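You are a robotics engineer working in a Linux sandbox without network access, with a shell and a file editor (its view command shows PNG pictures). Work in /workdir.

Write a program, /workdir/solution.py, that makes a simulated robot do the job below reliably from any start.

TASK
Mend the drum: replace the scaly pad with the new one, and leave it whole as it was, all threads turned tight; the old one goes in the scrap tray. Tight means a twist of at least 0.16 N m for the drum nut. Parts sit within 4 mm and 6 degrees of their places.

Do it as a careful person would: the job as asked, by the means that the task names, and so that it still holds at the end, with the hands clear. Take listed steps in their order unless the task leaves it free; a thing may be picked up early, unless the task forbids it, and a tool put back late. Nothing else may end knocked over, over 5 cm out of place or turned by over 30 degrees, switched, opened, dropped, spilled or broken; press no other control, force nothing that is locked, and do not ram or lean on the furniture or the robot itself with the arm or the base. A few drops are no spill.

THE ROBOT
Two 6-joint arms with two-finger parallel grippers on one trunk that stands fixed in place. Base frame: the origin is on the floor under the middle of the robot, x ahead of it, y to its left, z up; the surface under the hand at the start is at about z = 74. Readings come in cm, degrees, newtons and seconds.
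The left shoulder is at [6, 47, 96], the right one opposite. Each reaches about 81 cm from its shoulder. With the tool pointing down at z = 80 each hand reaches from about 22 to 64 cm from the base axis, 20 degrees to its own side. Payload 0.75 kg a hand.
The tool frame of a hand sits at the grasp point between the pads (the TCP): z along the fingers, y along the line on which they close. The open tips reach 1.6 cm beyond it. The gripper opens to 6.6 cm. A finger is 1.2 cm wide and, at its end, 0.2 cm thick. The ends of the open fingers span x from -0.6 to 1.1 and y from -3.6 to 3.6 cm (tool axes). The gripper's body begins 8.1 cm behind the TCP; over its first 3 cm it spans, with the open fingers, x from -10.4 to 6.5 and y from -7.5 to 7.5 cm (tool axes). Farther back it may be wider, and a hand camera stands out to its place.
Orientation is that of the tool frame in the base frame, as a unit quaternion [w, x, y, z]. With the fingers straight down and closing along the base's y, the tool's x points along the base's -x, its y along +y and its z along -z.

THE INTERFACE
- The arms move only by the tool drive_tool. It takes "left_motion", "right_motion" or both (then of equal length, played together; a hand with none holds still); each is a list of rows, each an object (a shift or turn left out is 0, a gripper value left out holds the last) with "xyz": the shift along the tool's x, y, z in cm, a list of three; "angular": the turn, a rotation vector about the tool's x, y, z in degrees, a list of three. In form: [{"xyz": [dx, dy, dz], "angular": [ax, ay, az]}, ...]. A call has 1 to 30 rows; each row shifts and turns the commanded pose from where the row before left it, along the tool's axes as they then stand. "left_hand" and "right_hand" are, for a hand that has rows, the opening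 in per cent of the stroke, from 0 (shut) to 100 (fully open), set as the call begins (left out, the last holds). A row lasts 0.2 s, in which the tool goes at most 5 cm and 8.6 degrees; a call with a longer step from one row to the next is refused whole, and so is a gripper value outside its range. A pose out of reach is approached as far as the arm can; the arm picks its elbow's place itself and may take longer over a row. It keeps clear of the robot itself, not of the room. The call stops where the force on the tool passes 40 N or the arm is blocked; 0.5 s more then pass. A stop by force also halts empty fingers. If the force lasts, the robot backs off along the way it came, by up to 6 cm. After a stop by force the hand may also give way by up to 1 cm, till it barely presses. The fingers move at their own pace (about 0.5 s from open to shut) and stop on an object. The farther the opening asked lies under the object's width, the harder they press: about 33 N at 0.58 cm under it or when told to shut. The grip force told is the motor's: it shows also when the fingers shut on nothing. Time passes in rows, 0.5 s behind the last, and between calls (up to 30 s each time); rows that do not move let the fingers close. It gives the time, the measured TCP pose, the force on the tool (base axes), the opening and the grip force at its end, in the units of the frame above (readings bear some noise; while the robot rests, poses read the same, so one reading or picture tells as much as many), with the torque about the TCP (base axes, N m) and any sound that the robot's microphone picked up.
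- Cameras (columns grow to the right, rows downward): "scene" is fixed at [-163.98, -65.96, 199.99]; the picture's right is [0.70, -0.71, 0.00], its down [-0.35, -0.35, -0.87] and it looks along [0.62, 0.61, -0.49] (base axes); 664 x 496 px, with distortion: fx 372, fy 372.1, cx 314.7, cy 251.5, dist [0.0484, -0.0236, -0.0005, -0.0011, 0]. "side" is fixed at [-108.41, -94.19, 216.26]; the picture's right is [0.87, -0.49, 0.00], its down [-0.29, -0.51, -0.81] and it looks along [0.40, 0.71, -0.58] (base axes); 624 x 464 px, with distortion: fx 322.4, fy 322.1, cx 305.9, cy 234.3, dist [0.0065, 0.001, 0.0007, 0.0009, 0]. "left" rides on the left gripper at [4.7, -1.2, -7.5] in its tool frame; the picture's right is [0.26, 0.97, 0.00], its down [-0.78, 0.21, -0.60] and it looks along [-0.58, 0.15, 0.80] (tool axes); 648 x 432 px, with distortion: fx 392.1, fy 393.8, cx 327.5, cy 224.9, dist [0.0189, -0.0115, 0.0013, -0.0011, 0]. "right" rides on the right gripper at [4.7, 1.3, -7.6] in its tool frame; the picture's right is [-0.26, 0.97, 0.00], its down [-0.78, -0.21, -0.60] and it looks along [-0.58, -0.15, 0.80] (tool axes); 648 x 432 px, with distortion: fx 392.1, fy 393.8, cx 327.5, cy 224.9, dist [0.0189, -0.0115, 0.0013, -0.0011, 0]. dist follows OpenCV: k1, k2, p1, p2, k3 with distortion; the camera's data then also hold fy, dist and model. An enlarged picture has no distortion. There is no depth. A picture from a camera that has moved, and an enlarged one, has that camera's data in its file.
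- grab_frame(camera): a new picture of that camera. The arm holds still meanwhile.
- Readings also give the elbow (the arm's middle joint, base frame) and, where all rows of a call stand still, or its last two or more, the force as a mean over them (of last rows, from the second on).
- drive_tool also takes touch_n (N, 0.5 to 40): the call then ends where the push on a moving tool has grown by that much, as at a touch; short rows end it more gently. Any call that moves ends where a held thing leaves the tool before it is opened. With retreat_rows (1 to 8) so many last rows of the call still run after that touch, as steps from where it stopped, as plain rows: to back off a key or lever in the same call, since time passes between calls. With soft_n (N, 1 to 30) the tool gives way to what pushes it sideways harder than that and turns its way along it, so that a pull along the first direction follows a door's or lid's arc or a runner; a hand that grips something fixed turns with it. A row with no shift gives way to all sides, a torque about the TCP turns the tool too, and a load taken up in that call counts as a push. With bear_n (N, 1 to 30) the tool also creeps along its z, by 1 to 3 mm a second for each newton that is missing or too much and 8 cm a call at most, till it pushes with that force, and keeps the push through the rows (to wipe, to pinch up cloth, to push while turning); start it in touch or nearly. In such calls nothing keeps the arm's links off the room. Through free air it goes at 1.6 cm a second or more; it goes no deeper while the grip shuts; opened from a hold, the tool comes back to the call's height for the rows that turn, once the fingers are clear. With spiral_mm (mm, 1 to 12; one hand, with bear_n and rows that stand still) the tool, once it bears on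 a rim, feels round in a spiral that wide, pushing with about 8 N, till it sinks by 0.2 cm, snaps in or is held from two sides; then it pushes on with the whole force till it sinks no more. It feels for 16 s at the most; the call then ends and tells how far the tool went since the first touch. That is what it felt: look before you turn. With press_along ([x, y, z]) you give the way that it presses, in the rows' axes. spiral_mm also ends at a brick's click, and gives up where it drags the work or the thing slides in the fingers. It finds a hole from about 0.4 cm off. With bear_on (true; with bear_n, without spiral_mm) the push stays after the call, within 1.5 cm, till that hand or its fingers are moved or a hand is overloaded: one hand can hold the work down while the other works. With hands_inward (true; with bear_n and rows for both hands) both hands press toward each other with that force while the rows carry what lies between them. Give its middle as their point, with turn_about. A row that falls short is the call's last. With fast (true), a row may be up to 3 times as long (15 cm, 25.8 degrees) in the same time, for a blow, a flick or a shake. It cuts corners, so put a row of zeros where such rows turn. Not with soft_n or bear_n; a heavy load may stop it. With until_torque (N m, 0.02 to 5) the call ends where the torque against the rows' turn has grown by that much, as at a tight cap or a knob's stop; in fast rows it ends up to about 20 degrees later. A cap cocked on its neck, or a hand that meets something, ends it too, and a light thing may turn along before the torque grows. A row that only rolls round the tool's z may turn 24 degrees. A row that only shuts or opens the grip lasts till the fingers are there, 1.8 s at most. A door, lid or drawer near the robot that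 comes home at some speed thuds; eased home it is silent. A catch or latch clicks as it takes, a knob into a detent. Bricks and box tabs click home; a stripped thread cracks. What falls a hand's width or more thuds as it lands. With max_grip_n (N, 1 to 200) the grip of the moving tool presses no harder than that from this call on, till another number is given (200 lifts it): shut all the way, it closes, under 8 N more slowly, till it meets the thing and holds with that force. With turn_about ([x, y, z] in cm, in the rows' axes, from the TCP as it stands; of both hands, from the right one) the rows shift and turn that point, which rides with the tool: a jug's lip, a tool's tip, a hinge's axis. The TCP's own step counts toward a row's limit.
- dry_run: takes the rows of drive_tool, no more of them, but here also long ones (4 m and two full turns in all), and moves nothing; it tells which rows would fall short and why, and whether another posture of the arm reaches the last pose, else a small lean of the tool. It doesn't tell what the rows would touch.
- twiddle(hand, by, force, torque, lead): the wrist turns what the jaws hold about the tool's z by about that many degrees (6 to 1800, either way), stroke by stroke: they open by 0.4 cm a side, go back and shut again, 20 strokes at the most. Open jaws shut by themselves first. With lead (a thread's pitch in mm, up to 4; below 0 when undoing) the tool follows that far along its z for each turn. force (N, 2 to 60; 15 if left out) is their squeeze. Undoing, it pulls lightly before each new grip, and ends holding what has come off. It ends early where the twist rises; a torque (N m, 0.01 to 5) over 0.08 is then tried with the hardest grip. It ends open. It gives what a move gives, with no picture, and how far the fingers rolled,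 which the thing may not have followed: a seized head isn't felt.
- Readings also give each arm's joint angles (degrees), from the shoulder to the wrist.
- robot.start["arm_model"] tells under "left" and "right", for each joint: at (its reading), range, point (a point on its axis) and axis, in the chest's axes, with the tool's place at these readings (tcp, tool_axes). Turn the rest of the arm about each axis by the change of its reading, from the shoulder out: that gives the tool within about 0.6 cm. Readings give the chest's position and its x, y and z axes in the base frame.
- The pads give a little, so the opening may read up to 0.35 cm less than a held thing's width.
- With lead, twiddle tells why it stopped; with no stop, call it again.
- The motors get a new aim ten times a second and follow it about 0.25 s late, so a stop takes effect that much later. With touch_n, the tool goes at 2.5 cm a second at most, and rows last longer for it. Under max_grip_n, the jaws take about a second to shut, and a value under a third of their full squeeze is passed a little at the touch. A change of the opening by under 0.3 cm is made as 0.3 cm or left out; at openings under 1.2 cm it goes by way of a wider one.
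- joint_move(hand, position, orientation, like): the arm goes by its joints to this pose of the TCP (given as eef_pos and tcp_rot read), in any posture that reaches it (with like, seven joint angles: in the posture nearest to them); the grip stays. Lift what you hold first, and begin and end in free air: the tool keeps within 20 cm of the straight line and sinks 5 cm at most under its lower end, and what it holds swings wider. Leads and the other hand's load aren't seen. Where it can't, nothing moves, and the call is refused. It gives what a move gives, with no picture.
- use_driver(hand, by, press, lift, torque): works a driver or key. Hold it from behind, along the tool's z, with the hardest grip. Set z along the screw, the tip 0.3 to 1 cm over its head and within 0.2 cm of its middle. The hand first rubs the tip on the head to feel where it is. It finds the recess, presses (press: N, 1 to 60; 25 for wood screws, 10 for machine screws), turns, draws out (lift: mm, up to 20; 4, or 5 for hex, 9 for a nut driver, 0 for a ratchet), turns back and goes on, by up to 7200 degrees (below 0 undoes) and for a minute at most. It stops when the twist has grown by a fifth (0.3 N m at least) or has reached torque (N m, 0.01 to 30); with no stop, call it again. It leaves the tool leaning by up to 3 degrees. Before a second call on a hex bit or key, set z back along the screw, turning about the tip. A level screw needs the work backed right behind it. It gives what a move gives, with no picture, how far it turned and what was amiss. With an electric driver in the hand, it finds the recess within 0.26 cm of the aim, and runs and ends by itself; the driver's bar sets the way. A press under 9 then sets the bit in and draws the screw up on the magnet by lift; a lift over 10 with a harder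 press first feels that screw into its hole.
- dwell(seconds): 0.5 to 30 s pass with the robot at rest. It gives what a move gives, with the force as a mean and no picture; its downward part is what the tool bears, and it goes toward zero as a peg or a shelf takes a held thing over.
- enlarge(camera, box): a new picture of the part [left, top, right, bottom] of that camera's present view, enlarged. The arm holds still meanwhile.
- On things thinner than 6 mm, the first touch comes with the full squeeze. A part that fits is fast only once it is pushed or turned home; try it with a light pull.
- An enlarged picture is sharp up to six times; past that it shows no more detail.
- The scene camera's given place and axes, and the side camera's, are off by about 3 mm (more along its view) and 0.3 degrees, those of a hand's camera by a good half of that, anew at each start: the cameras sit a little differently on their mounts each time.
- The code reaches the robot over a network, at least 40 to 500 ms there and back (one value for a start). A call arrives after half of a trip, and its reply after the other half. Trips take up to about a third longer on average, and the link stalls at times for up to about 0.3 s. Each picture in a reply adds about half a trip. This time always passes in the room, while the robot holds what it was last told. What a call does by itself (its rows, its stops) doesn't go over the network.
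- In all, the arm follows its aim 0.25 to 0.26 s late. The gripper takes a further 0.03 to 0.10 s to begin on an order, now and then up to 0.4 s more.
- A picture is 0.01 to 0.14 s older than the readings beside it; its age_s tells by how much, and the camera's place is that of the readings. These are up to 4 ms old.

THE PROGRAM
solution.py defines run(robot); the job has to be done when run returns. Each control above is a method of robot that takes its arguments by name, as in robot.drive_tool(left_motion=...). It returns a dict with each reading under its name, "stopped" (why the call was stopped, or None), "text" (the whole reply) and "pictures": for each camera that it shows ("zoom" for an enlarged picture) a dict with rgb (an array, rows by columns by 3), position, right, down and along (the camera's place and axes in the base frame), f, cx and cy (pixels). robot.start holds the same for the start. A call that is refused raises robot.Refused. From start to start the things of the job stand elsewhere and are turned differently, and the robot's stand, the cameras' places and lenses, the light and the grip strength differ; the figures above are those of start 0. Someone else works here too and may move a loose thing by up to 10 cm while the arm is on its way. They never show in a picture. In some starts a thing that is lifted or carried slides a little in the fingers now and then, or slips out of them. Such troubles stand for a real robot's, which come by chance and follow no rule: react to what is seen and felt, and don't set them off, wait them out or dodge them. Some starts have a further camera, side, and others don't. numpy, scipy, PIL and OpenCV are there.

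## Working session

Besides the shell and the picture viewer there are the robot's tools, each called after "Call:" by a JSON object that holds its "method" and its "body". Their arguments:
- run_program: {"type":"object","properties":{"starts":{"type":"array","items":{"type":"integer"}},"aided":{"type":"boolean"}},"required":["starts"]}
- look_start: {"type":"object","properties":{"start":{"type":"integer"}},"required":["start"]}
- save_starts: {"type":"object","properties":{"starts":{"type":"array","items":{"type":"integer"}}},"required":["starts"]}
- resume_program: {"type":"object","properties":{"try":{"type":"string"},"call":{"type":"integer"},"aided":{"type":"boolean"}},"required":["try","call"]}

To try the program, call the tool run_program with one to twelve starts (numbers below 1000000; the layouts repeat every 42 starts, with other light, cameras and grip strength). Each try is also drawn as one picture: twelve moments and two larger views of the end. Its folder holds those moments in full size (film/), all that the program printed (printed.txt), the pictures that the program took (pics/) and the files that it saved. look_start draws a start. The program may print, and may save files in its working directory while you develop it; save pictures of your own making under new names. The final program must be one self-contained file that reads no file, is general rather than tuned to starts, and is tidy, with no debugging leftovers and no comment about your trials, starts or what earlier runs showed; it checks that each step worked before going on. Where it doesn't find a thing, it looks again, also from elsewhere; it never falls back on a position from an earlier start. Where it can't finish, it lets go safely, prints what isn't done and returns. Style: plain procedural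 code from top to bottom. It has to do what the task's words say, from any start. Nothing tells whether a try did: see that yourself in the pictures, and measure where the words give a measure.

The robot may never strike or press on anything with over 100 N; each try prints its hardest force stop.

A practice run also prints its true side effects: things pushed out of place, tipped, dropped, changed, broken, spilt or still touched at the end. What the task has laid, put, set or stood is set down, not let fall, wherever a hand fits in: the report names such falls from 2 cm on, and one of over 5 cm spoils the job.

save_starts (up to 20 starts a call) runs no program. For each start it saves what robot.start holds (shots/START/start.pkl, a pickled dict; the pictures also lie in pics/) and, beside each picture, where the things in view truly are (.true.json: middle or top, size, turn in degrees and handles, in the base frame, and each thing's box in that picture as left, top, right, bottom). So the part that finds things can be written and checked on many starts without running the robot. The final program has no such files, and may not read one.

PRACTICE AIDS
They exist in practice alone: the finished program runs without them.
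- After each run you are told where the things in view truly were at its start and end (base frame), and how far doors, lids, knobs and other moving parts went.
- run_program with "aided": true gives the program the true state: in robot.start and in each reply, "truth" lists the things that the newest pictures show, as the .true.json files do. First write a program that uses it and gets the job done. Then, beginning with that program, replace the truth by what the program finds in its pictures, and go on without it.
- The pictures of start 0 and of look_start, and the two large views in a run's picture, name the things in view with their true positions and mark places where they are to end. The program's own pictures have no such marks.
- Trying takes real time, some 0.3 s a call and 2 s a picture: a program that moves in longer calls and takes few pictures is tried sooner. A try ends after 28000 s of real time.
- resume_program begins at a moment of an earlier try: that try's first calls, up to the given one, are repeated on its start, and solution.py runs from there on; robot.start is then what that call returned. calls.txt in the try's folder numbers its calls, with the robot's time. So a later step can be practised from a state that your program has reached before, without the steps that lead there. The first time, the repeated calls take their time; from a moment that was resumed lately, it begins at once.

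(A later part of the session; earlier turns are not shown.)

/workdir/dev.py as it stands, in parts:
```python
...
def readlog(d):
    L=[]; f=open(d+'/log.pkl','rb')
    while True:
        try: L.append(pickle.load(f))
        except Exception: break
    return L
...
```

```bash
cd /workdir && cat src/i_pads.py src/j_job.py
```

```text
# ---------------------------------------------------------------- the pads

def pad_grip(arm):
    """From a pad's foot to the tool that pinches its wall, and the tool's axes: the same on the whole way."""
    yaw = bearing(arm, arm.drum)
    for _ in range(3):
        wall = 5.15 * heading(yaw + 90 * arm.side)
        yaw = bearing(arm, arm.drum + wall)
    for pitch in range(30, 61, 3):
        rot = pointing(yaw, pitch)
        offset = at_height(wall - rot @ [.05, 0, .6], 10.45 + heading(pitch) @ [1.6, .9, 0])
        if stretch(arm, at_height(arm.drum, PIN_TOP + 2) + offset, rot) < 58.3:
            break
    return offset, rot


def locate_cocked(view, pad):
    """Find a pad near its place, at whatever height and slant, or give None."""
    fits = []
    for z in np.arange(TABLE, WHEEL.seat, 3.5):
        for foot in spot(view, pad, at_height(pad.place, z), 13)[:2]:
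            for rot in map(turn, 18 * ROUND_ABOUT[:5]):
                fits.append(fit([view], pad, foot + pad.face[1] * (UP - rot[:, 2]), rot, COCKED, (20, 14, 9, 6, 4, 3, 2)))
    fits = [found for found in fits if found.seen > .7 and found.support > FAIR and found.rot[2, 2] > .75]
    return max(fits, key=lambda found: found.merit, default=None)


def see_pad(arm, pad):
    """Measure a pad from nearly straight above. Gives its axes."""
    for shift in ROUND_ABOUT[[0, 0, 3, 4, 1, 2, 0, 8, 9, 10, 11, 0]]:
        view = view_from(arm, pad.place + pad.face[1] * UP + 6 * shift, 0, 36)
        found = locate(view, pad, pad.place, 13, ON_DRUM)
        if not found or found.support < GOOD or found.seen < .55:
            found = locate_cocked(view, pad)
        if found:
            moved, pad.place = np.linalg.norm(found.p - pad.place), found.p
            if moved < 2:
                return UPRIGHT if found.rot[2, 2] > .997 else turn(np.degrees(np.cross(UP, found.rot[:, 2])))
    raise Trouble('the %s was not found' % pad.name)


def pinch_pad(arm, pad, axes, force):
    """Take a pad that has just been measured by its wall. False if it wasn't there to be taken."""
    offset, rot = pad_grip(arm)
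    p, rot, axis = pad.place + axes @ offset, axes @ rot, axes[:, 2]
    go_over(arm, p + 3 * axis, rot, opening=3.3 if axes is UPRIGHT else 4.5)
    settle(arm, p + 2.6 * axis, rot, .2, .5, 3)
    if off_axle(arm, pad.place) > 6 and not refit(look(arm), pad, pad.place, axes, ON_TABLE, []):
        return False
    reach(arm, p + .3 * axis, rot, 1.)
    settle(arm, p, rot, .1, .15, 6)
    p, rot = pose(arm)
    width = grip(arm, 0, force)
    arm.holds = SimpleNamespace(part=pad, p=rot.T @ (pad.place - p), rot=rot.T @ axes, least=.5)
    if not 1.3 < width < 2.15:
        leave_pad(arm)
    return arm.holds is not None


def leave_pad(arm):
    ease(arm)
    arm.holds.part.place, arm.holds = held_foot(arm), None
    grip(arm, 3.3)
    p, rot = pose(arm)
    reach(arm, p + 4 * UP - 1.5 * rot[:, 2], rot, 1.)
    reach(arm, at_height(p - 4 * rot[:, 2], max(p[2] + 8, PIN_TOP + 4)), rot)


def raise_pad(arm):
    """Lift the held pad straight up, off the cage if it is on it, then set it upright, higher than the axle."""
    (p, rot), foot = pose(arm), held_foot(arm)
    sag = PAD.face[0] * np.linalg.norm((rot @ arm.holds.rot)[:2, 2])
    height = max(foot[2] + 3, (CAGE_TOP + .7 + sag) * (off_axle(arm, foot) < 6))
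    if not slide(arm, p + (min(height, PIN_TOP + 2) - foot[2]) * UP, rot):
        raise Trouble('the %s is stuck' % arm.holds.part.name)
    offset, rot = pad_grip(arm)
    reach(arm, at_height(foot, PIN_TOP + 2) + offset, rot, 1.5)


def stand_pad(arm, place):
    """Carry the raised pad to a place and stand it there."""
    offset, rot = pad_grip(arm)
    reach(arm, at_height(place, PIN_TOP + 2) + offset, rot, 2.)
    reach(arm, place + offset + 4.5 * UP, rot, 2.)
    settle(arm, place + offset + 1.2 * UP, rot, .3, .4, 4)
    dive(arm, 2.5)
    leave_pad(arm)


def slip_on(arm):
    """Carry the raised pad to the cage and let it down to its seat."""
    offset, rot = pad_grip(arm)
    reach(arm, on_axle(arm, PIN_TOP + 2) + offset, rot, 2.)
    reach(arm, on_axle(arm, CAGE_TOP + 1.7) + offset, rot, 1.5)
    settle(arm, on_axle(arm, CAGE_TOP + .7) + offset, rot, .1, .3, 8)
    if slide(arm, on_axle(arm, PAD.seat + .6) + offset, rot):
        dive(arm, 1.5)
    leave_pad(arm)


def scrap_pad(arm):
    """Bring the old pad into the scrap tray."""
    OLD_PAD.home = find_tray(arm)
    for _ in range(6):
        axes = see_pad(arm, OLD_PAD)
        if axes is UPRIGHT and np.linalg.norm(OLD_PAD.place - OLD_PAD.home) < 4.5 and OLD_PAD.place[2] < BOARD + 1.5:
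            return
        if pinch_pad(arm, OLD_PAD, axes, 10):
            raise_pad(arm)
            stand_pad(arm, OLD_PAD.home)
    raise Trouble('the scaly pad does not get into the tray')


def fit_pad(arm):
    """Put the new pad on the cage. If it is found askew, stand it down for a fresh grip."""
    for _ in range(8):
        axes = see_pad(arm, PAD)
        if axes is UPRIGHT and np.linalg.norm(PAD.place - on_axle(arm, PAD.seat)) < .9:
            return
        standing = axes is UPRIGHT and PAD.place[2] < BOARD + 1
        if pinch_pad(arm, PAD, axes, 3 if standing else 10):
            raise_pad(arm)
            if standing:
                slip_on(arm)
            else:
                stand_pad(arm, PAD.home)
    raise Trouble('the new pad does not go onto the cage')


# ---------------------------------------------------------------- the job

def fetch(arm, part):
    """Get a part into the hand, from the axle or from wherever else it is."""
    wheel = off_axle(arm, part.place) < 4 and see_on_axle(arm, part)
    if not wheel:
        pick_up(arm, part)
        return
    part.fallen = False
    if part is BUSH:
        pull_bush(arm)
        return
    if part is NUT:
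        unscrew(arm)
    foot = on_axle(arm, part.seat + NUT_RUN * (part is NUT))
    hover(arm, part, foot, working(arm, foot))
    pinch(arm, part, foot, wheel.rot, working(arm, foot))
    lift_off(arm)


def park(arm, part):
    """Take a part off the drum and stand it on the table."""
    choose_places(arm, ORDER[:ORDER.index(part) + 1])
    fetch(arm, part)
    set_down(arm)


def mount(arm, part):
    """Put a part back on the drum."""
    fetch(arm, part)
    link.heard = ''
    put_on(arm, part.seat + NUT_RUN * (part is NUT))
    if part is BUSH:
        press_home(arm)
    let_go(arm)
    if not see_on_axle(arm, part):
        part.fallen = True
        raise Trouble('the %s is not on its seat' % part.name)


def free_hand(arm):
    """Put down what the hand still holds, and rise clear."""
    if arm.holds and arm.holds.part in ORDER:
        foot = held_foot(arm)
        if off_axle(arm, foot) < 1 and foot[2] < PIN_TOP - arm.holds.part.mouth - .5:
            let_go(arm)
        else:
            go_up(arm, 3)
            set_down(arm)
    elif arm.holds and off_axle(arm, held_foot(arm)) < 3 and held_foot(arm)[2] < CAGE_TOP:
        leave_pad(arm)
    elif arm.holds:
        raise_pad(arm)
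        stand_pad(arm, arm.holds.part.home)
    if link.now[arm.name + '_opening'] > .3:
        grip(arm, link.now[arm.name + '_opening'] + 1)
    p, rot = pose(arm)
    travel(arm, at_height(p, max(p[2], CARRY)), rot, 2.)


def recover(arm):
    for _ in range(2):
        try:
            return free_hand(arm)
        except Trouble as trouble:
            print('Mishap:', trouble)


def persist(step, arm, *parts):
    """Do a step. Where it goes wrong, free the hand and begin it anew from what is then seen."""
    for tries_left in range(4, -1, -1):
        try:
            return step(arm, *parts)
        except Trouble as trouble:
            print('Mishap:', trouble)
            recover(arm)
            if not tries_left:
                raise


def survey(arm):
    """Calibrate an arm on the drum. The left one also finds the new pad."""
    calibrate([arm, arm.mate], arm)
    if arm.name == 'left':
        PAD.place = PAD.home = search(arm, PAD, at_height(arm.drum + [0, 25, 0], BOARD), 22).p
    rest(arm)


def prepare(left, right):
    """Get both arms ready. Gives the one that is nearer to the drum."""
    for arm in (left, right):
        persist(find_fingers, arm)
    for arm in (left, right):
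        persist(rest, arm)
    for arm in (left, right):
        persist(survey, arm)
    worker = min((left, right), key=lambda arm: np.linalg.norm(arm.drum - arm.shoulder))
    for part in ORDER + [OLD_PAD]:
        part.place = on_axle(worker, part.seat)
    return worker


def steps(left, right, worker):
    """The job in its order: words for each step, the function that does it, the arm, and the part."""
    job = [('take off the ' + part.name, park, worker, part) for part in ORDER[::-1]]
    job += [('put the scaly pad into the tray', scrap_pad, right), ('fit the new pad', fit_pad, left)]
    for part in ORDER:
        job.append(('put back the ' + part.name, mount, worker, part))
        if part is NUT:
            job.append(('tighten the drum nut', tighten, worker))
    return job


def run(robot):
    link.robot, link.now = robot, robot.start
    left, right = new_arm('left', robot.start), new_arm('right', robot.start)
    left.mate, right.mate = right, left
    for part in ORDER + [PAD, OLD_PAD]:
        part.fallen, part.home = False, None
    job = steps(left, right, None)
    try:
        job = steps(left, right, prepare(left, right))
        while job:
            _, step, arm, *parts = job[0]
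            persist(step, arm, *parts)
            job.pop(0)
            if not job or job[0][2] is not arm:
                persist(rest, arm)
    except Trouble as trouble:
        print('Stopped, as %s.' % trouble)
        for arm in (left, right):
            recover(arm)
    print('Not done: ' + '; '.join(words for words, *_ in job) if job else 'The drum is mended.')
```

```bash
cd /workdir && cat nt.sh ev.py dev_tail.py inj.py mkexp.py lib.py; cat exp2.py | head -40
```

```text
#!/bin/bash
# nt.sh DIR(run_start, e.g. 030_start1) from to [all]
f=$(ls -d runs/$1 2>/dev/null || ls -d runs/$1* | head -1)/notes.txt
awk -v a=$2 -v b=$3 '$1>=a && $1<=b' $f | sed -E -e 's/\[1,1,0.50,2,2,10\]/D/; s/\[1,1,0.30,1,1,10\]/T/; s/(refit \[_,[^,]*,\[[^]]*\]).* ->/\1 ->/; s/  */ /g; s/\[ /[/g; s/ \(0\)//; s/,M//' | if [ -z "$4" ]; then grep -v " travel .*True\| > \|let_go\| grip .*,[1-9]\| settle .*True\| roll "; else cat; fi | cut -c1-170
"""events: things that jump while not held; parts that move in the hand"""
import sys,glob
from lib import *
for d in sorted(sum([glob.glob('runs/'+a+'*') for a in sys.argv[1:]],[])):
    L=readlog(d); st=L[0][3]
    if 'arm_model' not in st or st['clock']>0: continue
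    A={h:new_arm(h,st) for h in('left','right')}; last={}; k0=0
    for n,name,k,r in L:
        for h,a in (r.get('arms') or {}).items(): A[h].offset=a['offset']
        if 'left_eef_pos' not in r or n<25: continue
        link.now=r; H={h:pose(A[h])+(r[h+'_opening'],r[h+'_grip_force']) for h in A}; W=r['where']
        for t in r.get('truth') or []:
            if 'centre' not in t: continue
            c=np.array(t['centre']); nm=t['name']
            h=min(H,key=lambda h:np.linalg.norm(H[h][0]-c)); p,rot,o,f=H[h]; dist=np.linalg.norm(p-c); e=rot.T@(c-p); pad='pad' in nm
            held=f>(.25 if pad else 10) and .5<o<3.1 and dist<(10 if pad else 2.9) and nm not in('drum cage','scrap tray','drum kit board') and abs(e[1])<(9 if pad else .8)
            if held and not pad: held=abs(o-PARTS[nm].width)<.3
            if held and pad: held=any('pad' in w for w in W)
            if nm in last and k0<12:
                n0,c0,held0,dist0,e0,o0,t0=last[nm]; msg=None
                if not held and not held0 and np.linalg.norm(c-c0)>1.2 and (n-n0<3 or abs(c[2]-c0[2])<.3): msg=('JUMP',nm,n0,'->',n,c0,c,'tilt',t['tilt'],'tcp dist %.1f -> %.1f'%(dist0,np.linalg.norm(p-c0)),W[-2:])
                if held0 and not held and n-n0<3 and o<o0-.3: msg=('DROP',nm,n,c0,c,'tilt',t['tilt'],W[-3:],r['stopped'])
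                if held and held0 and n-n0<3 and 'roll' not in W and np.linalg.norm(e-e0)>(1.2 if pad else .25+.02*np.linalg.norm(c-c0)): msg=('SLIDE',nm,n,np.round(e-e0,2),'tilt',t0,t['tilt'],W[-3:])
                if msg: print(d[5:],*msg); k0+=1
            last[nm]=(n,c,held,dist,e,o,t['tilt'])
        if r['stopped'] and 'left the tool' in r['stopped']: print(d[5:],'LEFT',n,W[-3:])


# ======== development wrapper ========
import pickle, time, functools, os
np.set_printoptions(precision=2, suppress=True, linewidth=200)
class Log:
    def __init__(s, robot):
        s.robot = robot; s.n = 0; s.start = robot.start; s.Refused = robot.Refused; s.truth = {}
        s.f = open('log.pkl', 'wb'); s.put(0, 'start', {}, robot.start)
    def put(s, n, name, k, r):
        d = dict(r)
        if 'pictures' in d:
            d['pictures'] = {c: dict(p, rgb=cv2.imencode('.png', p['rgb'])[1]) for c, p in d['pictures'].items()}
        if name in ('grab_frame', 'enlarge') and hasattr(link, 'arms'):
            d['arms'] = {a.name: dict(offset=a.offset, eye=getattr(a, 'eye', None), drum=a.drum, drum_axes=a.drum_axes, holds=a.holds and dict(vars(a.holds), part=a.holds.part.name)) for a in link.arms}
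        d['where'] = list(STACK)
        pickle.dump((n, name, k, d), s.f); s.f.flush()
        for t in r.get('truth') or []: s.truth[t['name']] = t
    def __getattr__(s, name):
        f = getattr(s.robot, name)
        def g(**k):
            s.n += 1
            r = f(**k); s.put(s.n, name, k, r)
            ex = [l for l in r['text'].split('\n') if l.startswith(('heard', 'stopped')) or 'out of reach' in l]
            if ex: note('!!', [e[:170] for e in ex])
            return r
        return g
STACK = []
NOTES = open('notes.txt', 'w')
def short(x):
    if isinstance(x, SimpleNamespace):
        if hasattr(x, 'support'): return '<%s t%s seen %.2f sup %.2f>' % (x.p, np.round(np.degrees(x.rot[:2, 2]), 1), x.seen, x.support)
        return getattr(x, 'name', '_')
    if isinstance(x, (list, tuple)): return '[' + ','.join(short(y) for y in x) + ']'
    if isinstance(x, np.ndarray) and x.size > 6: return 'M'
    if isinstance(x, (float, np.floating)): return '%.2f' % x
    return str(x)
def note(*a):
    NOTES.write('%4d %6.1f %s%s\n' % (link.robot.n, link.now['clock'], ' ' * len(STACK), ' '.join(x if isinstance(x, str) else short(x) if not isinstance(x, list) else str(x) for x in a))); NOTES.flush()
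def trace(name, enter=False, after=None):
    f = globals()[name]
    @functools.wraps(f)
    def g(*a, **k):
        if enter: note('>', name, short(a))
        STACK.append(name); n0 = link.robot.n
        try: r = f(*a, **k)
        except Trouble as e:
            STACK.pop(); note('x', name, repr(e)); raise
        STACK.pop(); note(name, '' if enter else short(a), '->', short(r), '(%d)' % (link.robot.n - n0), after(r, *a) if after else '')
        return r
    globals()[name] = g
def tru(name):
    t = link.robot.truth.get(name)
    return '%s %s t%s' % (name, t['centre'], t['tilt']) if t else ''
def miss(r, arm, p, rot, *a):
    P, R = pose(arm); return 'miss %s %s' % (P - p, np.round(turn_vector(R @ rot.T), 1))
for n in TRACE_ENTER:
    if n in globals(): trace(n, True)
trace('locate', after=lambda r, v, part, *a: tru(part.name)); trace('refit', after=lambda r, v, part, *a: tru(getattr(part, 'name', '')))
trace('roll', after=lambda r, arm, *a: 'j5 %.0f twist %.2f load %.1f %s' % (wound(arm), twist(arm), load(arm), pose(arm)[0])); trace('see_held', after=lambda r, arm, *a: '%s %s' % (arm.holds.p, np.round(np.degrees(arm.holds.rot[:2, 2]), 1)))
trace('locate_cocked', after=lambda r, v, part: tru(part.name)); trace('settle', after=miss); trace('travel', after=miss); trace('grip', after=lambda r, arm, *a: link.now[arm.name + '_grip_force'])
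trace('dive', after=lambda r, arm, *a: '%s load %.1f' % (pose(arm)[0], load(arm))); trace('ease', after=lambda r, arm, *a: '%s load %.1f' % (pose(arm)[0], load(arm)))
trace('fit_offsets', after=lambda r, arms: ' '.join('%s %s' % (a.offset, a.drum) for a in arms) + ' maxres %.1f' % abs(r[6 * len(arms):]).max())
_run = globals().get('run'); _new_arm = new_arm
def new_arm(*a):
    arm = _new_arm(*a); link.arms = [x for x in getattr(link, 'arms', []) if x.name != arm.name] + [arm]; return arm
def run(robot):
    log = Log(robot); link.robot = log; link.now = robot.start; t = time.process_time()
    try: (globals().get('experiment') or _run)(log)
    finally: print('calls', log.n, 'clock', link.now['clock'], 'cpu %.0f' % (time.process_time() - t))
SCEN = {
 'bush table':  (BUSH, 'set_down', lambda f, a: f[2] < 79, 0, 35),
 'bush wheel':  (BUSH, 'set_down', lambda f, a: f[2] > 97, 3.5, 0),
 'collar wheel': (COLLAR, 'set_down', lambda f, a: f[2] > 97, 3.5, 0),
 'nut wheel':   (NUT, 'set_down', lambda f, a: f[2] > 97, 3.5, 0),
 'nut table':   (NUT, 'thread_on', lambda f, a: f[2] < 79, 1, 70),
 'collar table': (COLLAR, 'thread_on', lambda f, a: f[2] < 79, 1, 45),
 'pad cage':    (PAD, 'slip_on', lambda f, a: f[2] < 89.5, 1.2, 0),
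 'pad board':   (PAD, 'raise_pad', lambda f, a: f[2] > 77.5, 1, 8),
 'old tray':    (OLD_PAD, 'stand_pad', lambda f, a: f[2] < 81, 3.5, 0),
 'wheel pin':   (WHEEL, 'thread_on', lambda f, a: 90 < f[2] < 96.5, .25, 0),
 'bush pin':    (BUSH, 'thread_on', lambda f, a: 90 < f[2] < 97, .8, 0),
 'collar pin':  (COLLAR, 'thread_on', lambda f, a: 90 < f[2] < 97, .8, 0),
 'nut pin':     (NUT, 'thread_on', lambda f, a: 90 < f[2] < 97, .8, 0),
 'wheel table': (WHEEL, 'set_down', lambda f, a: f[2] < 79, 1, 15),
}
PLAN = []
_drive = drive
def drive(arm, rows, opening=None, **options):
    if not hasattr(link, 'rng'):
        link.rng = np.random.default_rng(int(link.robot.start['pictures']['scene']['rgb'].sum()) + SEED)
        PLAN.extend(link.rng.choice(CHOICE, COUNT, replace=False))
    for name in PLAN:
        part, phase, when, shift, tilt = SCEN[name]
        if arm.holds and arm.holds.part is part and phase in STACK and when(held_foot(arm), arm):
            PLAN.remove(name); rot = pose(arm)[1]; h = heading(link.rng.uniform(0, 360)); d = rot.T @ h * shift
            if name.endswith(' wheel'): d = d - rot.T @ UP * 4
            ax = np.array([0, link.rng.choice([-1, 1]) * min(tilt, 40), 0.]) if tilt < 60 else np.array([0, -45., 0])
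            N = 6; fwd = [{'xyz': (d * [1, 1, 1] / N).tolist()}] * N
            if name.endswith(' wheel'): fwd = [{'xyz': (rot.T @ h * shift).tolist()}, {}, {'xyz': (-rot.T @ UP * 4).tolist()}]
            fwd = fwd + [{'angular': (ax / N).tolist()}] * N
            back = [{k: [-x for x in v] for k, v in r.items()} for r in fwd[::-1]]
            M, H = arm.name + '_motion', arm.name + '_hand'
            link.robot.drive_tool(**{M: fwd}); link.robot.drive_tool(**{M: [{}] * 4, H: 70.})
            up = [{'xyz': (rot.T @ UP * 3).tolist()}] if 'pad' in name or 'tray' in name or 'pin' in name else []
            link.robot.drive_tool(**{M: back + up}); link.now = link.robot.drive_tool(**{M: [{}] * 4, H: 0., 'max_grip_n': 200})
            t = link.robot.truth.get(part.name, {})
            print('INJECT', name, 'call', link.robot.n, t.get('centre'), t.get('tilt')); note('INJECT', name)
            rows = [{}]
            break
    return _drive(arm, rows, opening, **options)
"""mkexp.py RUN CALL body.py : experiment that restores arms and parts as of that call"""
import sys,subprocess
from lib import *
run,c,body=sys.argv[1],int(sys.argv[2]),sys.argv[3]
src=subprocess.run(['python3','state.py',run,str(c)],capture_output=True,text=True).stdout
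L=readlog('runs/'+run); T={}; first={}
for n,name,k,r in L:
    if n<=c:
        for t in r.get('truth') or []:
            if 'centre' in t: T[t['name']]=t; first.setdefault(t['name'],t)
ax=first['scaly pad']['centre']
s='def setup(robot):\n    left, right = restore(robot); left.mate, right.mate = right, left\n    worker = min((left, right), key=lambda arm: np.linalg.norm(arm.drum - arm.shoulder))\n'
for v,p in (('WHEEL',WHEEL),('COLLAR',COLLAR),('NUT',NUT),('BUSH',BUSH),('PAD',PAD),('OLD_PAD',OLD_PAD)):
    t=T.get(p.name); pl=[t['centre'][0],t['centre'][1],t['foot_top_z'][0]] if t else [ax[0],ax[1],p.seat]
    s+='    %s.place = %s.home = np.array(%r, float); %s.fallen = False\n'%(v,v,pl,v)
s+='    return left, right, worker\n'
open('exp1.py','w').write(open('exp_tools.py').read()+src+s+open(body).read()); print(s)
print(subprocess.run(['./mk.sh','exp1.py'],capture_output=True,text=True))
import sys, pickle, json
from dev import readlog, sheet, plot, Image
import glob
for f in sorted(glob.glob('/workdir/src/[a-y]_*.py')): exec(compile(open(f).read(), f, 'exec'))
np.set_printoptions(precision=2, suppress=True, linewidth=200)
def decode(p):
    p=dict(p)
    if p['rgb'].ndim<3: p['rgb']=cv2.imdecode(p['rgb'],1)
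    return p
def boot(start):
    link.now=start; A={}
    for h in ('left','right'):
        A[h]=new_arm(h,start); A[h].ok=calibrate_camera(A[h],decode(start['pictures'][h]))
    return A
def frames(d):
    last=None; out={}
    for n,name,k,r in readlog(d):
        if 'left_eef_pos' in r: last=r
        if name=='grab_frame' and k['camera'] in ('left','right'): out[n]=(k['camera'],r['pictures'][k['camera']],last,{t['name']:t for t in r.get('truth',[])})
    return out
def vw(A,fr):
    link.now=fr[2]; return view_of(A[fr[0]],decode(fr[1]))
def overlay(view,items,s=1):
    im=np.clip((view.image/16)**2,0,255); im=255*(im/255)**.75
    im[view.covered>0]=im[view.covered>0]*.7+[25,0,25]; im=cv2.resize(im.astype(np.uint8),None,fx=s,fy=s,interpolation=cv2.INTER_CUBIC)
    for shape,f in items:
        if f is None: continue
        P,T=outline(shape,np.linalg.solve(f.rot,view.eye-f.p),view.focal[0]); P=f.p+P@f.rot.T; T=T@f.rot.T; uv=project(view,P); d,cl,_=find_edges(view,P,T,2)
        for (u,v),dd,c in zip(uv,d,cl):
            if 0<=u<648 and 0<=v<432 and not view.covered[int(v),int(u)]: cv2.circle(im,(int((u+.5)*s),int((v+.5)*s)),1,(0,255,0) if abs(dd)<1 and c>2.5 else (255,0,0),-1)
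    return im
def tiles(ims,labels,cols,scale=1,out='tmp/m.png'):
    T=[]
    for im,l in zip(ims,labels):
        t=cv2.resize(im,None,fx=scale,fy=scale,interpolation=cv2.INTER_AREA); cv2.putText(t,str(l),(4,14),0,.5,(255,255,0),1); T.append(t)
    while len(T)%cols: T.append(T[0]*0)
    Image.fromarray(np.vstack([np.hstack(T[i:i+cols]) for i in range(0,len(T),cols)])).save(out)

def bundle(items,build,x0,sig,names,iters=3,play=(3,3,5)):
    """items: (view,key,fitresult); build(x,key)->shape. Linearised bundle with free poses."""
    x=np.array(x0,float)
    for it in range(iters):
        H=np.diag(1/np.array(sig)**2); g=H@(np.array(x0)-x); rr=[]
        for k,(v,key,f) in enumerate(items):
            sh=build(x,key); f2=fit([v],sh,f.p,getattr(f,'rot0',f.rot),play,(4,3,2,2)); f.p,f.rot,f.support=f2.p,f2.rot,f2.support
            e=np.linalg.solve(f.rot,v.eye-f.p); P,T=outline(sh,e,v.focal[0]); W=f.p+P@f.rot.T
            keep=sample(v.covered,project(v,W)[None],cv2.INTER_NEAREST)[0]==0; P=P[keep];T=T[keep];W=W[keep]
            d,cl,rate=find_edges(v,W,T@f.rot.T,2); Jp=np.hstack([rate,np.radians(np.cross(W-f.p,rate))])
            # parameter derivatives through matching of rims
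            def prims(s): return np.array(list(s.rings)+[(0,0,r,z) for r,a,b in s.solids for z in (a,b)],float)
            Q=prims(sh); rad=np.hypot(P[:,None,0]-Q[None,:,0],P[:,None,1]-Q[None,:,1]); side=T[:,2]>.5
            cost=abs(rad-Q[None,:,2])*10+np.where(side[:,None],.01,1)*abs(P[:,None,2]-Q[None,:,3]); j=cost.argmin(1)
            out=np.c_[(P[:,:2]-Q[j,:2])/Q[j,2:3],0*d]; Jx=[]
            for i in range(len(x)):
                y=x.copy(); y[i]+=1e-3; D=(prims(build(y,key))-Q)[j]/1e-3
                dP=np.c_[D[:,:2],D[:,3]]+out*D[:,2:3]; Jx.append(((dP@f.rot.T)*rate).sum(1))
            Jx=np.array(Jx).T; w=np.clip((cl-2)/3,0,1)/(1+(d/.6)**2)
            A=Jp.T@(w[:,None]*Jp)+np.diag(.6/np.array(play)**2); B=Jp.T@(w[:,None]*Jx); S=np.linalg.solve(A,B)
            H+=Jx.T@(w[:,None]*Jx)-B.T@S; g+=Jx.T@(w*d)-S.T@(Jp.T@(w*d)); rr.append(np.median(abs(d[w>.2])))
        x+=np.linalg.solve(H,g); sd=np.sqrt(np.diag(np.linalg.inv(H)))
        print('res %.3f sup %.2f'%(np.mean(rr),np.mean([f.support for _,_,f in items])),' '.join('%s=%.3f(%.3f)'%t for t in zip(names,x,sd)))
    return x
PARTS={p.name:p for p in (WHEEL,COLLAR,NUT,BUSH,PAD,OLD_PAD)}
def shots(d,s=None):
    """yields n, arm, view, record, truth for every hand picture of a run"""
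    L=readlog(d); st=L[0][3]
    if 'arm_model' not in st or 'left' not in st.get('pictures',{}) or st['clock']>0: st=pickle.load(open('shots/%s/start.pkl'%d.split('start')[1],'rb'))
    A=boot(st); last=L[0][3]
    for n,name,k,r in L:
        if 'left_eef_pos' in r: last=r
        if name=='grab_frame' and k['camera'] in A:
            for h,a in r['arms'].items(): A[h].offset=a['offset']; A[h].drum=a['drum']; A[h].holds=a['holds'] and SimpleNamespace(**dict(a['holds'],part=PARTS[a['holds']['part']]))
            link.now=last; arm=A[k['camera']]
            yield n,arm,view_of(arm,decode(r['pictures'][k['camera']])),r,{t['name']:t for t in r.get('truth',[])}
def crop(view,items,centre,half=70,s=3.5):
    im=overlay(view,items,s); u=(project(view,centre)+.5)*s; h=int(half*s)
    im=np.pad(im,((h,h),(h,h),(0,0))); u=np.clip(u,0,[648*s-1,432*s-1]).astype(int); return im[u[1]:u[1]+2*h,u[0]:u[0]+2*h].copy()
TRACE_ENTER = ['calibrate', 'choose_places', 'seek', 'find_tray', 'nut_rise', 'see_on_axle', 'pinch', 'lift_off', 'set_down', 'pick_up', 'thread_on', 'put_on', 'hold_down', 'pull_bush', 'unscrew', 'tighten', 'press_home', 'pinch_pad', 'scrap_pad', 'fit_pad', 'hover', 'turn_tight', 'let_go', 'slide', 'park', 'mount', 'free_hand', 'hunt', 'examine', 'rescue', 'see_pad', 'raise_pad', 'stand_pad', 'slip_on']
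SEED, COUNT, CHOICE = 1, 3, ['bush table','bush wheel','collar wheel','nut wheel','nut table','collar table','pad cage','old tray','bush pin','collar pin','wheel table']
SCEN = {
 'bush table':  (BUSH, 'set_down', lambda f, a: f[2] < 79, 0, 35),
 'bush wheel':  (BUSH, 'set_down', lambda f, a: f[2] > 97, 3.5, 0),
 'collar wheel': (COLLAR, 'set_down', lambda f, a: f[2] > 97, 3.5, 0),
 'nut wheel':   (NUT, 'set_down', lambda f, a: f[2] > 97, 3.5, 0),
 'nut table':   (NUT, 'thread_on', lambda f, a: f[2] < 79, 1, 70),
 'collar table': (COLLAR, 'thread_on', lambda f, a: f[2] < 79, 1, 45),
 'pad cage':    (PAD, 'slip_on', lambda f, a: f[2] < 89.5, 1.2, 0),
 'pad board':   (PAD, 'raise_pad', lambda f, a: f[2] > 77.5, 1, 8),
 'old tray':    (OLD_PAD, 'stand_pad', lambda f, a: f[2] < 81, 3.5, 0),
 'wheel pin':   (WHEEL, 'thread_on', lambda f, a: 90 < f[2] < 96.5, .25, 0),
 'bush pin':    (BUSH, 'thread_on', lambda f, a: 90 < f[2] < 97, .8, 0),
 'collar pin':  (COLLAR, 'thread_on', lambda f, a: 90 < f[2] < 97, .8, 0),
 'nut pin':     (NUT, 'thread_on', lambda f, a: 90 < f[2] < 97, .8, 0),
 'wheel table': (WHEEL, 'set_down', lambda f, a: f[2] < 79, 1, 15),
}
PLAN = []
_drive = drive
def drive(arm, rows, opening=None, **options):
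    if not hasattr(link, 'rng'):
        link.rng = np.random.default_rng(int(link.robot.start['pictures']['scene']['rgb'].sum()) + SEED)
        PLAN.extend(link.rng.choice(CHOICE, COUNT, replace=False))
    for name in PLAN:
        part, phase, when, shift, tilt = SCEN[name]
        if arm.holds and arm.holds.part is part and phase in STACK and when(held_foot(arm), arm):
            PLAN.remove(name); rot = pose(arm)[1]; h = heading(link.rng.uniform(0, 360)); d = rot.T @ h * shift
            if name.endswith(' wheel'): d = d - rot.T @ UP * 4
            ax = np.array([0, link.rng.choice([-1, 1]) * min(tilt, 40), 0.]) if tilt < 60 else np.array([0, -45., 0])
            N = 6; fwd = [{'xyz': (d * [1, 1, 1] / N).tolist()}] * N
            if name.endswith(' wheel'): fwd = [{'xyz': (rot.T @ h * shift).tolist()}, {}, {'xyz': (-rot.T @ UP * 4).tolist()}]
            fwd = fwd + [{'angular': (ax / N).tolist()}] * N
            back = [{k: [-x for x in v] for k, v in r.items()} for r in fwd[::-1]]
            M, H = arm.name + '_motion', arm.name + '_hand'
            link.robot.drive_tool(**{M: fwd}); link.robot.drive_tool(**{M: [{}] * 4, H: 70.})
            up = [{'xyz': (rot.T @ UP * 3).tolist()}] if 'pad' in name or 'tray' in name or 'pin' in name else []
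            link.robot.drive_tool(**{M: back + up}); link.now = link.robot.drive_tool(**{M: [{}] * 4, H: 0., 'max_grip_n': 200})
            t = link.robot.truth.get(part.name, {})
            print('INJECT', name, 'call', link.robot.n, t.get('centre'), t.get('tilt')); note('INJECT', name)
```

```bash
cd /workdir && for s in 35 36 39; do echo == $s; python3 ev.py 042_start$s; done; ls runs/042_start35
```

```text
== 35
042_start35 JUMP new pad 291 -> 292 [33.3 37.6 81.2] [24.7 38.4 81.2] tilt 0 tcp dist 10.7 -> 10.3 ['pinch_pad', 'settle']
042_start35 SLIDE new pad 312 [ 2.79  0.7  -0.63] tilt 5 25 ['fit_pad', 'slip_on', 'travel']
042_start35 SLIDE new pad 313 [ 1.62  0.31 -3.13] tilt 25 45 ['fit_pad', 'slip_on', 'travel']
042_start35 SLIDE new pad 317 [ 1.19  1.77 -0.45] tilt 42 53 ['slip_on', 'slide', 'travel']
042_start35 DROP new pad 318 [33.7 15.6 91.7] [34.9 22.3 82.4] tilt 13 ['slip_on', 'slide', 'settle'] stopped in row 1 (left hand): the held thing left the tool; the commanded pose is now the measured one
042_start35 JUMP drum cage 317 -> 318 [36.   7.9 86.1] [36.5  9.  85.5] tilt 0 tcp dist 12.5 -> 12.3 ['slide', 'settle']
042_start35 LEFT 318 ['slip_on', 'slide', 'settle']
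== 36
042_start36 SLIDE new pad 326 [0.33 0.9  1.08] tilt 7 3 ['slip_on', 'slide', 'settle']
042_start36 SLIDE axle bush 661 [0.99 0.12 0.32] tilt 1 13 ['put_on', 'thread_on', 'travel']
042_start36 DROP axle bush 662 [ 32.1 -51.8 100.2] [ 26.3 -46.4  75.2] tilt 138 ['put_on', 'thread_on', 'travel'] stopped in row 1 (right hand): the held thing left the tool; the commanded pose is now the measured one
042_start36 LEFT 662 ['put_on', 'thread_on', 'travel']
042_start36 JUMP axle bush 662 -> 663 [ 26.3 -46.4  75.2] [ 25.5 -47.3  74.9] tilt 90 tcp dist 28.0 -> 28.1 ['free_hand', 'travel']
== 39
calls.txt
film
film.png
log.pkl
notes.txt
pics
printed.txt
solution.py
```

```bash
cd /workdir && ./nt.sh 042_start35 285 335 all | head -90
```

```text
 285 518.8 travel [right,[26.07 -23.15 113.03],3.00] -> True (1) miss [0.13 0.16 -0.03] [-0.3 -0. 0.2]
 286 518.8 locate [_,scaly pad,[35.25 -17.74 75.7 ],13,D] -> <[35.71 -17.21 75.73] t[-0.1 -0.5] seen 1.00 sup 0.89> scaly pad [36.0, -17.5, 81.6] t0
 286 518.8 see_pad -> M (3) 
 286 518.8 scrap_pad -> None (38) 
 287 521.7 travel [right,[36.08 -36.07 110. ],3.00] -> True (1) miss [-0.05 -0.16 -0.22] [0.7 0.7 -0.3]
 287 521.7 > fit_pad [left]
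 287 521.7 > see_pad [left,new pad]
 288 523.7 travel [left,[23.34 38.43 111.52],3.00] -> True (1) miss [-0.39 0.22 0.22] [-0. -0.8 0.1]
 289 523.7 locate [_,new pad,[33.3 37.62 75.08],13,D] -> <[33.38 37.59 75.06] t[-0.2 -0.1] seen 1.00 sup 0.99> new pad [33.9, 37.5, 81.2] t0
 289 523.7 see_pad -> M (2) 
 289 523.7 > pinch_pad [left,new pad,3]
 290 526.7 travel [left,[36.89 41.37 102. ],3.00] -> True (1) miss [-0.21 0.15 -0.53] [0.3 1.2 0.2]
 291 528.5 travel [left,[36.89 41.37 90.35],3.00] -> True (1) miss [0.24 -0.12 0.16] [-0.7 -0.3 -0.4]
 292 530.0 settle [left,[36.89 41.37 89.95],0.20,0.50,3] -> True (1) miss [0.06 0.01 0.15] [-0.3 -0.2 0. ]
 293 530.0 refit [_,new pad,[33.38 37.59 75.06] -> None new pad [24.7, 38.4, 81.2] t0
 293 530.0 pinch_pad -> False (4) 
 293 530.0 > see_pad [left,new pad]
 294 532.6 travel [left,[36.95 41.38 102. ],3.00] -> True (1) miss [-0.08 -0.35 0.03] [0.1 -0.5 0. ]
 295 534.9 travel [left,[23.42 38.41 111.5 ],3.00] -> True (1) miss [0.25 0.1 -0.09] [0.8 0.3 0. ]
 296 534.9 locate [_,new pad,[33.38 37.59 75.06],13,D] -> <[23.91 38.53 75.02] t[1.3 -0.7] seen 0.58 sup 0.99> new pad [24.7, 38.4, 81.2] t0
 297 537.5 travel [left,[14.1 40.44 111.46],3.00] -> True (1) miss [-0.28 0.29 0.07] [-0.9 -1.1 -0. ]
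 298 537.5 locate [_,new pad,[23.91 38.53 75.02],13,D] -> <[24.24 38.47 74.97] t[-0.3 -0. ] seen 1.00 sup 0.91> new pad [24.7, 38.4, 81.2] t0
 298 537.5 see_pad -> M (5) 
 298 537.5 > pinch_pad [left,new pad,3]
 299 540.4 travel [left,[27.75 42.25 102. ],3.00] -> True (1) miss [-0.12 0.02 -0.41] [0.5 1.8 0.1]
 300 542.3 travel [left,[27.75 42.25 90.26],3.00] -> True (1) miss [0.12 -0.21 0.17] [-0.5 -0.1 -0.1]
 301 543.9 settle [left,[27.75 42.25 89.86],0.20,0.50,3] -> True (1) miss [-0.01 -0.05 0.03] [0.1 -0. 0.1]
 302 543.9 refit [_,new pad,[24.24 38.47 74.97] -> <[24.24 37.64 74.81] t[0.9 2.2] seen 0.24 sup 0.64> new pad [24.7, 38.4, 81.2] t0
 303 546.2 travel [left,[27.75 42.25 87.56],1.00] -> True (1) miss [-0.01 0.02 0.01] [0. 0. 0.]
 304 547.6 settle [left,[27.75 42.25 87.26],0.10,0.15,6] -> True (1) miss [-0.05 0.04 0.02] [0. 0.6 0.2]
 305 550.3 grip [left,0,3] -> 1.82 (1) 3.20
 305 550.3 pinch_pad -> True (7) 
 305 550.3 > raise_pad [left]
 305 550.3 > slide [left,[27.69 42.22 90.24]]
 306 551.9 travel [left,[27.69 42.22 88.24],0.70] -> True (1) miss [0.22 0.12 0.37] [0.4 -1.1 0.4]
 307 553.5 settle [left,[27.69 42.22 88.24],0.15,0.50,2] -> True (1) miss [-0.1 -0.06 -0.19] [-0.3 1. 0.2]
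 308 555.1 travel [left,[27.69 42.22 89.24],0.70] -> True (1) miss [0.19 -0.01 0.34] [0.2 -0.9 -0.2]
 309 556.8 settle [left,[27.69 42.22 89.24],0.15,0.50,2] -> True (1) miss [-0.02 0.11 -0.22] [0. 0.6 -0.4]
 310 558.4 travel [left,[27.69 42.22 90.24],0.70] -> True (1) miss [0.07 -0.03 0.21] [-0.1 -0.3 0.1]
 310 558.4 settle [left,[27.69 42.22 90.24],0.15,0.50,2] -> True miss [0.07 -0.03 0.21] [-0.1 -0.3 0.1]
 310 558.4 slide -> True (5) 
 311 562.0 travel [left,[27.7 42.18 109.89],1.50] -> True (1) miss [-0.08 -0.13 -0.34] [-0.2 0.7 0.1]
 311 562.0 raise_pad -> None (6) 
 311 562.0 > slip_on [left]
 312 566.2 travel [left,[39.28 12.91 110.02],2.00] -> True (1) miss [0.25 0.37 -0.45] [1.6 -0.1 0.1]
 313 568.4 travel [left,[39.28 12.91 101.32],1.50] -> True (1) miss [0.54 0.2 0.5 ] [-0.1 -0.9 0.6]
 315 571.6 settle [left,[39.28 12.91 100.32],0.10,0.30,8] -> True (2) miss [-0.02 -0.02 -0.23] [0. 0.3 0.3]
 315 571.6 > slide [left,[39.28 12.91 90.42]]
 316 573.0 travel [left,[39.28 12.91 98.71],0.70] -> True (1) miss [-0.11 -0. 0.03] [0.1 0.3 -0.2]
 316 573.0 settle [left,[39.28 12.91 98.71],0.15,0.50,2] -> True miss [-0.11 -0. 0.03] [0.1 0.3 -0.2]
 317 574.5 travel [left,[39.28 12.91 97.33],0.70] -> True (1) miss [-0.36 -0.39 0.03] [0.3 0.1 -0.6]
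 318 574.5 !! ['stopped in row 1 (left hand): the held thing left the tool; the commanded pose is now the measured one']
 318 575.4 x settle Trouble('the new pad slipped out of the fingers')
 318 575.4 x slide Trouble('the new pad slipped out of the fingers')
 318 575.4 x slip_on Trouble('the new pad slipped out of the fingers')
 318 575.4 x fit_pad Trouble('the new pad slipped out of the fingers')
 318 575.4 > free_hand [left]
 319 577.0 travel [left,[38.71 12.37 102. ],2.00] -> True (1) miss [0.01 0.06 -0.24] [0.2 -0.1 -0. ]
 319 577.0 free_hand -> None (1) 
 319 577.0 > fit_pad [left]
 319 577.0 > see_pad [left,new pad]
 320 579.7 travel [left,[25.86 16.8 120.19],3.00] -> True (1) miss [-0.07 -0.17 -0.14] [-0.3 -0.1 -0.1]
 321 579.7 locate [_,new pad,[35.2 8.57 84.9 ],13,D] -> None new pad [35.7, 22.6, 82.2] t11
 321 579.7 locate_cocked [_,new pad] -> None new pad [35.7, 22.6, 82.2] t11
 322 582.5 travel [left,[25.86 16.8 120.19],3.00] -> True (1) miss [0.13 0.13 0.15] [-0. -0.1 -0.1]
 323 582.5 locate [_,new pad,[35.2 8.57 84.9 ],13,D] -> None new pad [35.7, 22.6, 82.2] t11
 323 582.5 locate_cocked [_,new pad] -> None new pad [35.7, 22.6, 82.2] t11
 324 585.4 travel [left,[26.89 20.12 121.33],3.00] -> True (1) miss [-0.04 -0.01 0.14] [0.1 0. 0. ]
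 325 585.4 locate [_,new pad,[35.2 8.57 84.9 ],13,D] -> None new pad [35.7, 22.6, 82.2] t11
 325 585.4 locate_cocked [_,new pad] -> None new pad [35.7, 22.6, 82.2] t11
 326 588.9 travel [left,[25.78 12.43 119.52],3.00] -> True (1) miss [-0.16 -0.16 0.01] [0.2 -0.1 -0.1]
 327 588.9 locate [_,new pad,[35.2 8.57 84.9 ],13,D] -> None new pad [35.7, 22.6, 82.2] t11
 327 588.9 locate_cocked [_,new pad] -> None new pad [35.7, 22.6, 82.2] t11
 328 591.8 travel [left,[30.32 16.8 119.52],3.00] -> True (1) miss [-0.06 0.27 -0.05] [-0.2 0.1 0.1]
 329 591.8 locate [_,new pad,[35.2 8.57 84.9 ],13,D] -> None new pad [35.7, 22.6, 82.2] t11
 329 591.8 locate_cocked [_,new pad] -> None new pad [35.7, 22.6, 82.2] t11
 330 594.7 travel [left,[22.09 15.59 121.33],3.00] -> True (1) miss [0.19 -0.29 -0.12] [0.1 0. 0.1]
 331 594.7 locate [_,new pad,[35.2 8.57 84.9 ],13,D] -> None new pad [35.7, 22.6, 82.2] t11
 331 594.7 locate_cocked [_,new pad] -> None new pad [35.7, 22.6, 82.2] t11
 332 597.9 travel [left,[25.86 16.8 120.19],3.00] -> True (1) miss [0.07 0.31 0.32] [0.2 -0.2 0.2]
 333 597.9 locate [_,new pad,[35.2 8.57 84.9 ],13,D] -> None new pad [35.7, 22.6, 82.2] t11
 333 597.9 locate_cocked [_,new pad] -> None new pad [35.7, 22.6, 82.2] t11
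 334 601.2 travel [left,[32.64 21.68 120.19],3.00] -> True (1) miss [0.07 0.1 -0.42] [-0.4 0.7 -0.1]
 335 601.2 locate [_,new pad,[35.2 8.57 84.9 ],13,D] -> None new pad [35.7, 22.6, 82.2] t11
 335 601.2 locate_cocked [_,new pad] -> None new pad [35.7, 22.6, 82.2] t11
```

View /workdir/runs/042_start35/film.png

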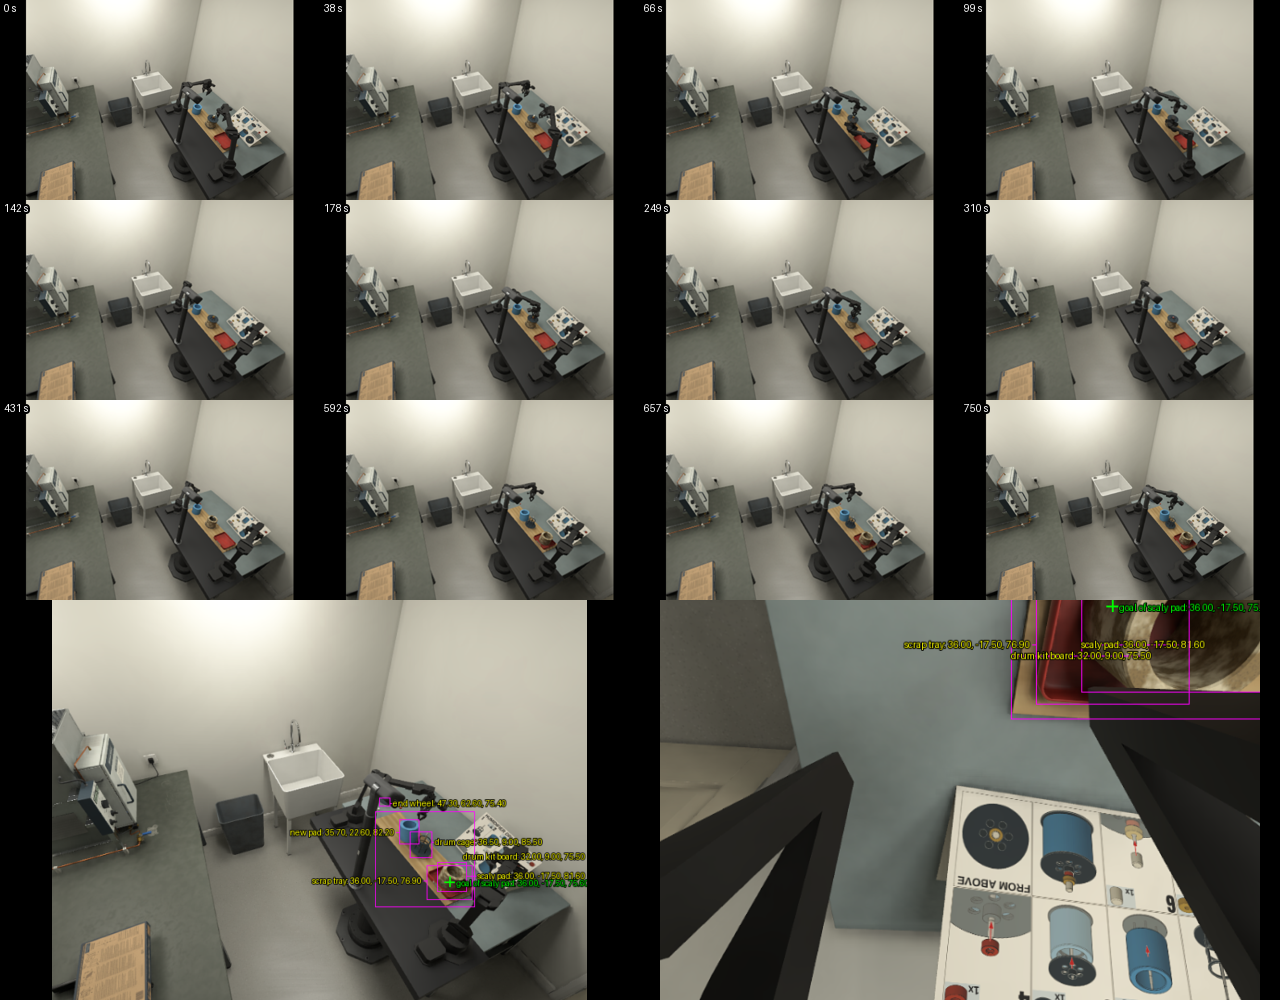

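```bash
cd /workdir && python3 - <<'E'
from lib import *
L=readlog('runs/042_start35')
for n,name,k,r in L:
    if 309<=n<=321:
        t={x['name']:x for x in r.get('truth') or []}.get('new pad')
        print(n,name,list(r.get('pictures',{})), t and (t['centre'],t['tilt']), r.get('left_opening'), r.get('left_grip_force'), r.get('left_ft_force'), r.get('left_wrist_torque'))
t={x['name']:x for x in L[312][3]['truth']}['new pad']; print(t)
E
ls runs/042_start35/pics | tail -5; ls runs/042_start35/film; cat exp_tools.py; cat state.py; cat b1.py
```

```text
309 drive_tool [] ([25.1, 38.5, 82.8], 4) 1.67 0.9 [-1.6, -0.5, -0.6] [0.05, -0.05, -0.01]
310 drive_tool [] ([25.3, 38.4, 84.2], 5) 1.67 0.8 [-1.0, 0.7, -3.2] [0.0, -0.07, -0.01]
311 drive_tool [] ([25.3, 38.4, 102.6], 5) 1.63 1.9 [-1.4, -0.1, -2.8] [0.02, -0.06, -0.02]
312 drive_tool [] ([35.9, 12.3, 101.7], 25) 1.56 2.4 [-2.7, 2.9, -2.2] [0.06, -0.04, -0.06]
313 drive_tool [] ([34.4, 14.2, 95.8], 45) 1.6 4.8 [2.3, 2.0, 4.0] [0.0, 0.01, 0.01]
314 drive_tool [] ([33.8, 13.5, 94.9], 41) 1.58 3.6 [2.2, 2.6, 4.2] [0.05, 0.07, -0.01]
315 drive_tool [] ([33.5, 13.1, 94.7], 40) 1.54 3.2 [3.8, 0.8, 2.2] [0.03, 0.0, 0.02]
316 drive_tool [] ([33.5, 13.8, 93.3], 42) 1.56 2.8 [0.5, 1.5, 4.2] [0.16, 0.16, -0.04]
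317 drive_tool [] ([33.7, 15.6, 91.7], 53) 1.48 0.9 [1.0, -0.3, 1.6] [0.13, 0.03, -0.03]
318 drive_tool [] ([34.9, 22.3, 82.4], 13) 0.0 11.9 [0.2, -0.1, 0.5] [0.07, 0.02, 0.03]
319 drive_tool [] ([35.5, 22.5, 82.3], 11) 0.0 12.6 [0.3, -0.6, -1.9] [-0.05, -0.03, -0.03]
320 drive_tool [] ([35.7, 22.6, 82.2], 11) 6.59 0.1 [-2.2, 4.7, -4.4] [0.01, 0.0, -0.02]
321 grab_frame ['left'] ([35.7, 22.6, 82.2], 11) None None None None
{'name': 'new pad', 'centre': [35.9, 12.3, 101.7], 'size': [12.4, 12.4, 12.0], 'yaw': 28.0, 'tilt': 25, 'foot_top_z': [93.0, 110.3]}
469_left.png
471_left.json
471_left.png
473_left.json
473_left.png
00_0s.png
01_38s.png
02_66s.png
03_99s.png
04_142s.png
05_178s.png
06_249s.png
07_310s.png
08_431s.png
09_592s.png
10_657s.png
11_750s.png
TRACE_ENTER = ['calibrate', 'choose_places', 'seek', 'find_tray', 'nut_rise', 'see_on_axle', 'pinch', 'lift_off', 'set_down', 'pick_up', 'thread_on', 'put_on', 'hold_down', 'pull_bush', 'unscrew', 'tighten', 'press_home', 'pinch_pad', 'scrap_pad', 'fit_pad', 'hover', 'turn_tight', 'let_go', 'slide', 'park', 'mount', 'free_hand', 'hunt', 'examine', 'rescue', 'see_pad', 'raise_pad', 'stand_pad', 'slip_on']
"""state.py RUN CALL : prints python source that restores the arms' calibration as of that call"""
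import sys
from lib import *
d,c='runs/'+sys.argv[1],int(sys.argv[2]); L=readlog(d); st=L[0][3]; A=boot(st); arms=None
for n,name,k,r in L:
    if n<=c and r.get('arms'): arms=r['arms']
print('def restore(robot):\n    link.robot, link.now = robot, robot.start; out = []')
for h in('left','right'):
    a=arms[h]; model={'arm_model':st['arm_model'],'chest position':st['chest position']}
    print('    arm = new_arm(%r, %r)'%(h,model))
    for key,v in (('offset',a['offset']),('drum',a['drum']),('eye',A[h].eye),('eye_axes',A[h].eye_axes)): print('    arm.%s = np.array(%r)'%(key,np.array(v).tolist()))
    print('    out.append(arm)')
print('    return out')
def experiment(robot):
    left, right, worker = setup(robot)
    for part in ORDER: part.home = None
    part = next(p for p in ORDER if 1 < off_axle(worker, p.place) < 12); part.fallen = True; part.place = on_axle(worker, 97.)
    free_hand(worker)
    persist(park, worker, part); rest(worker)
```

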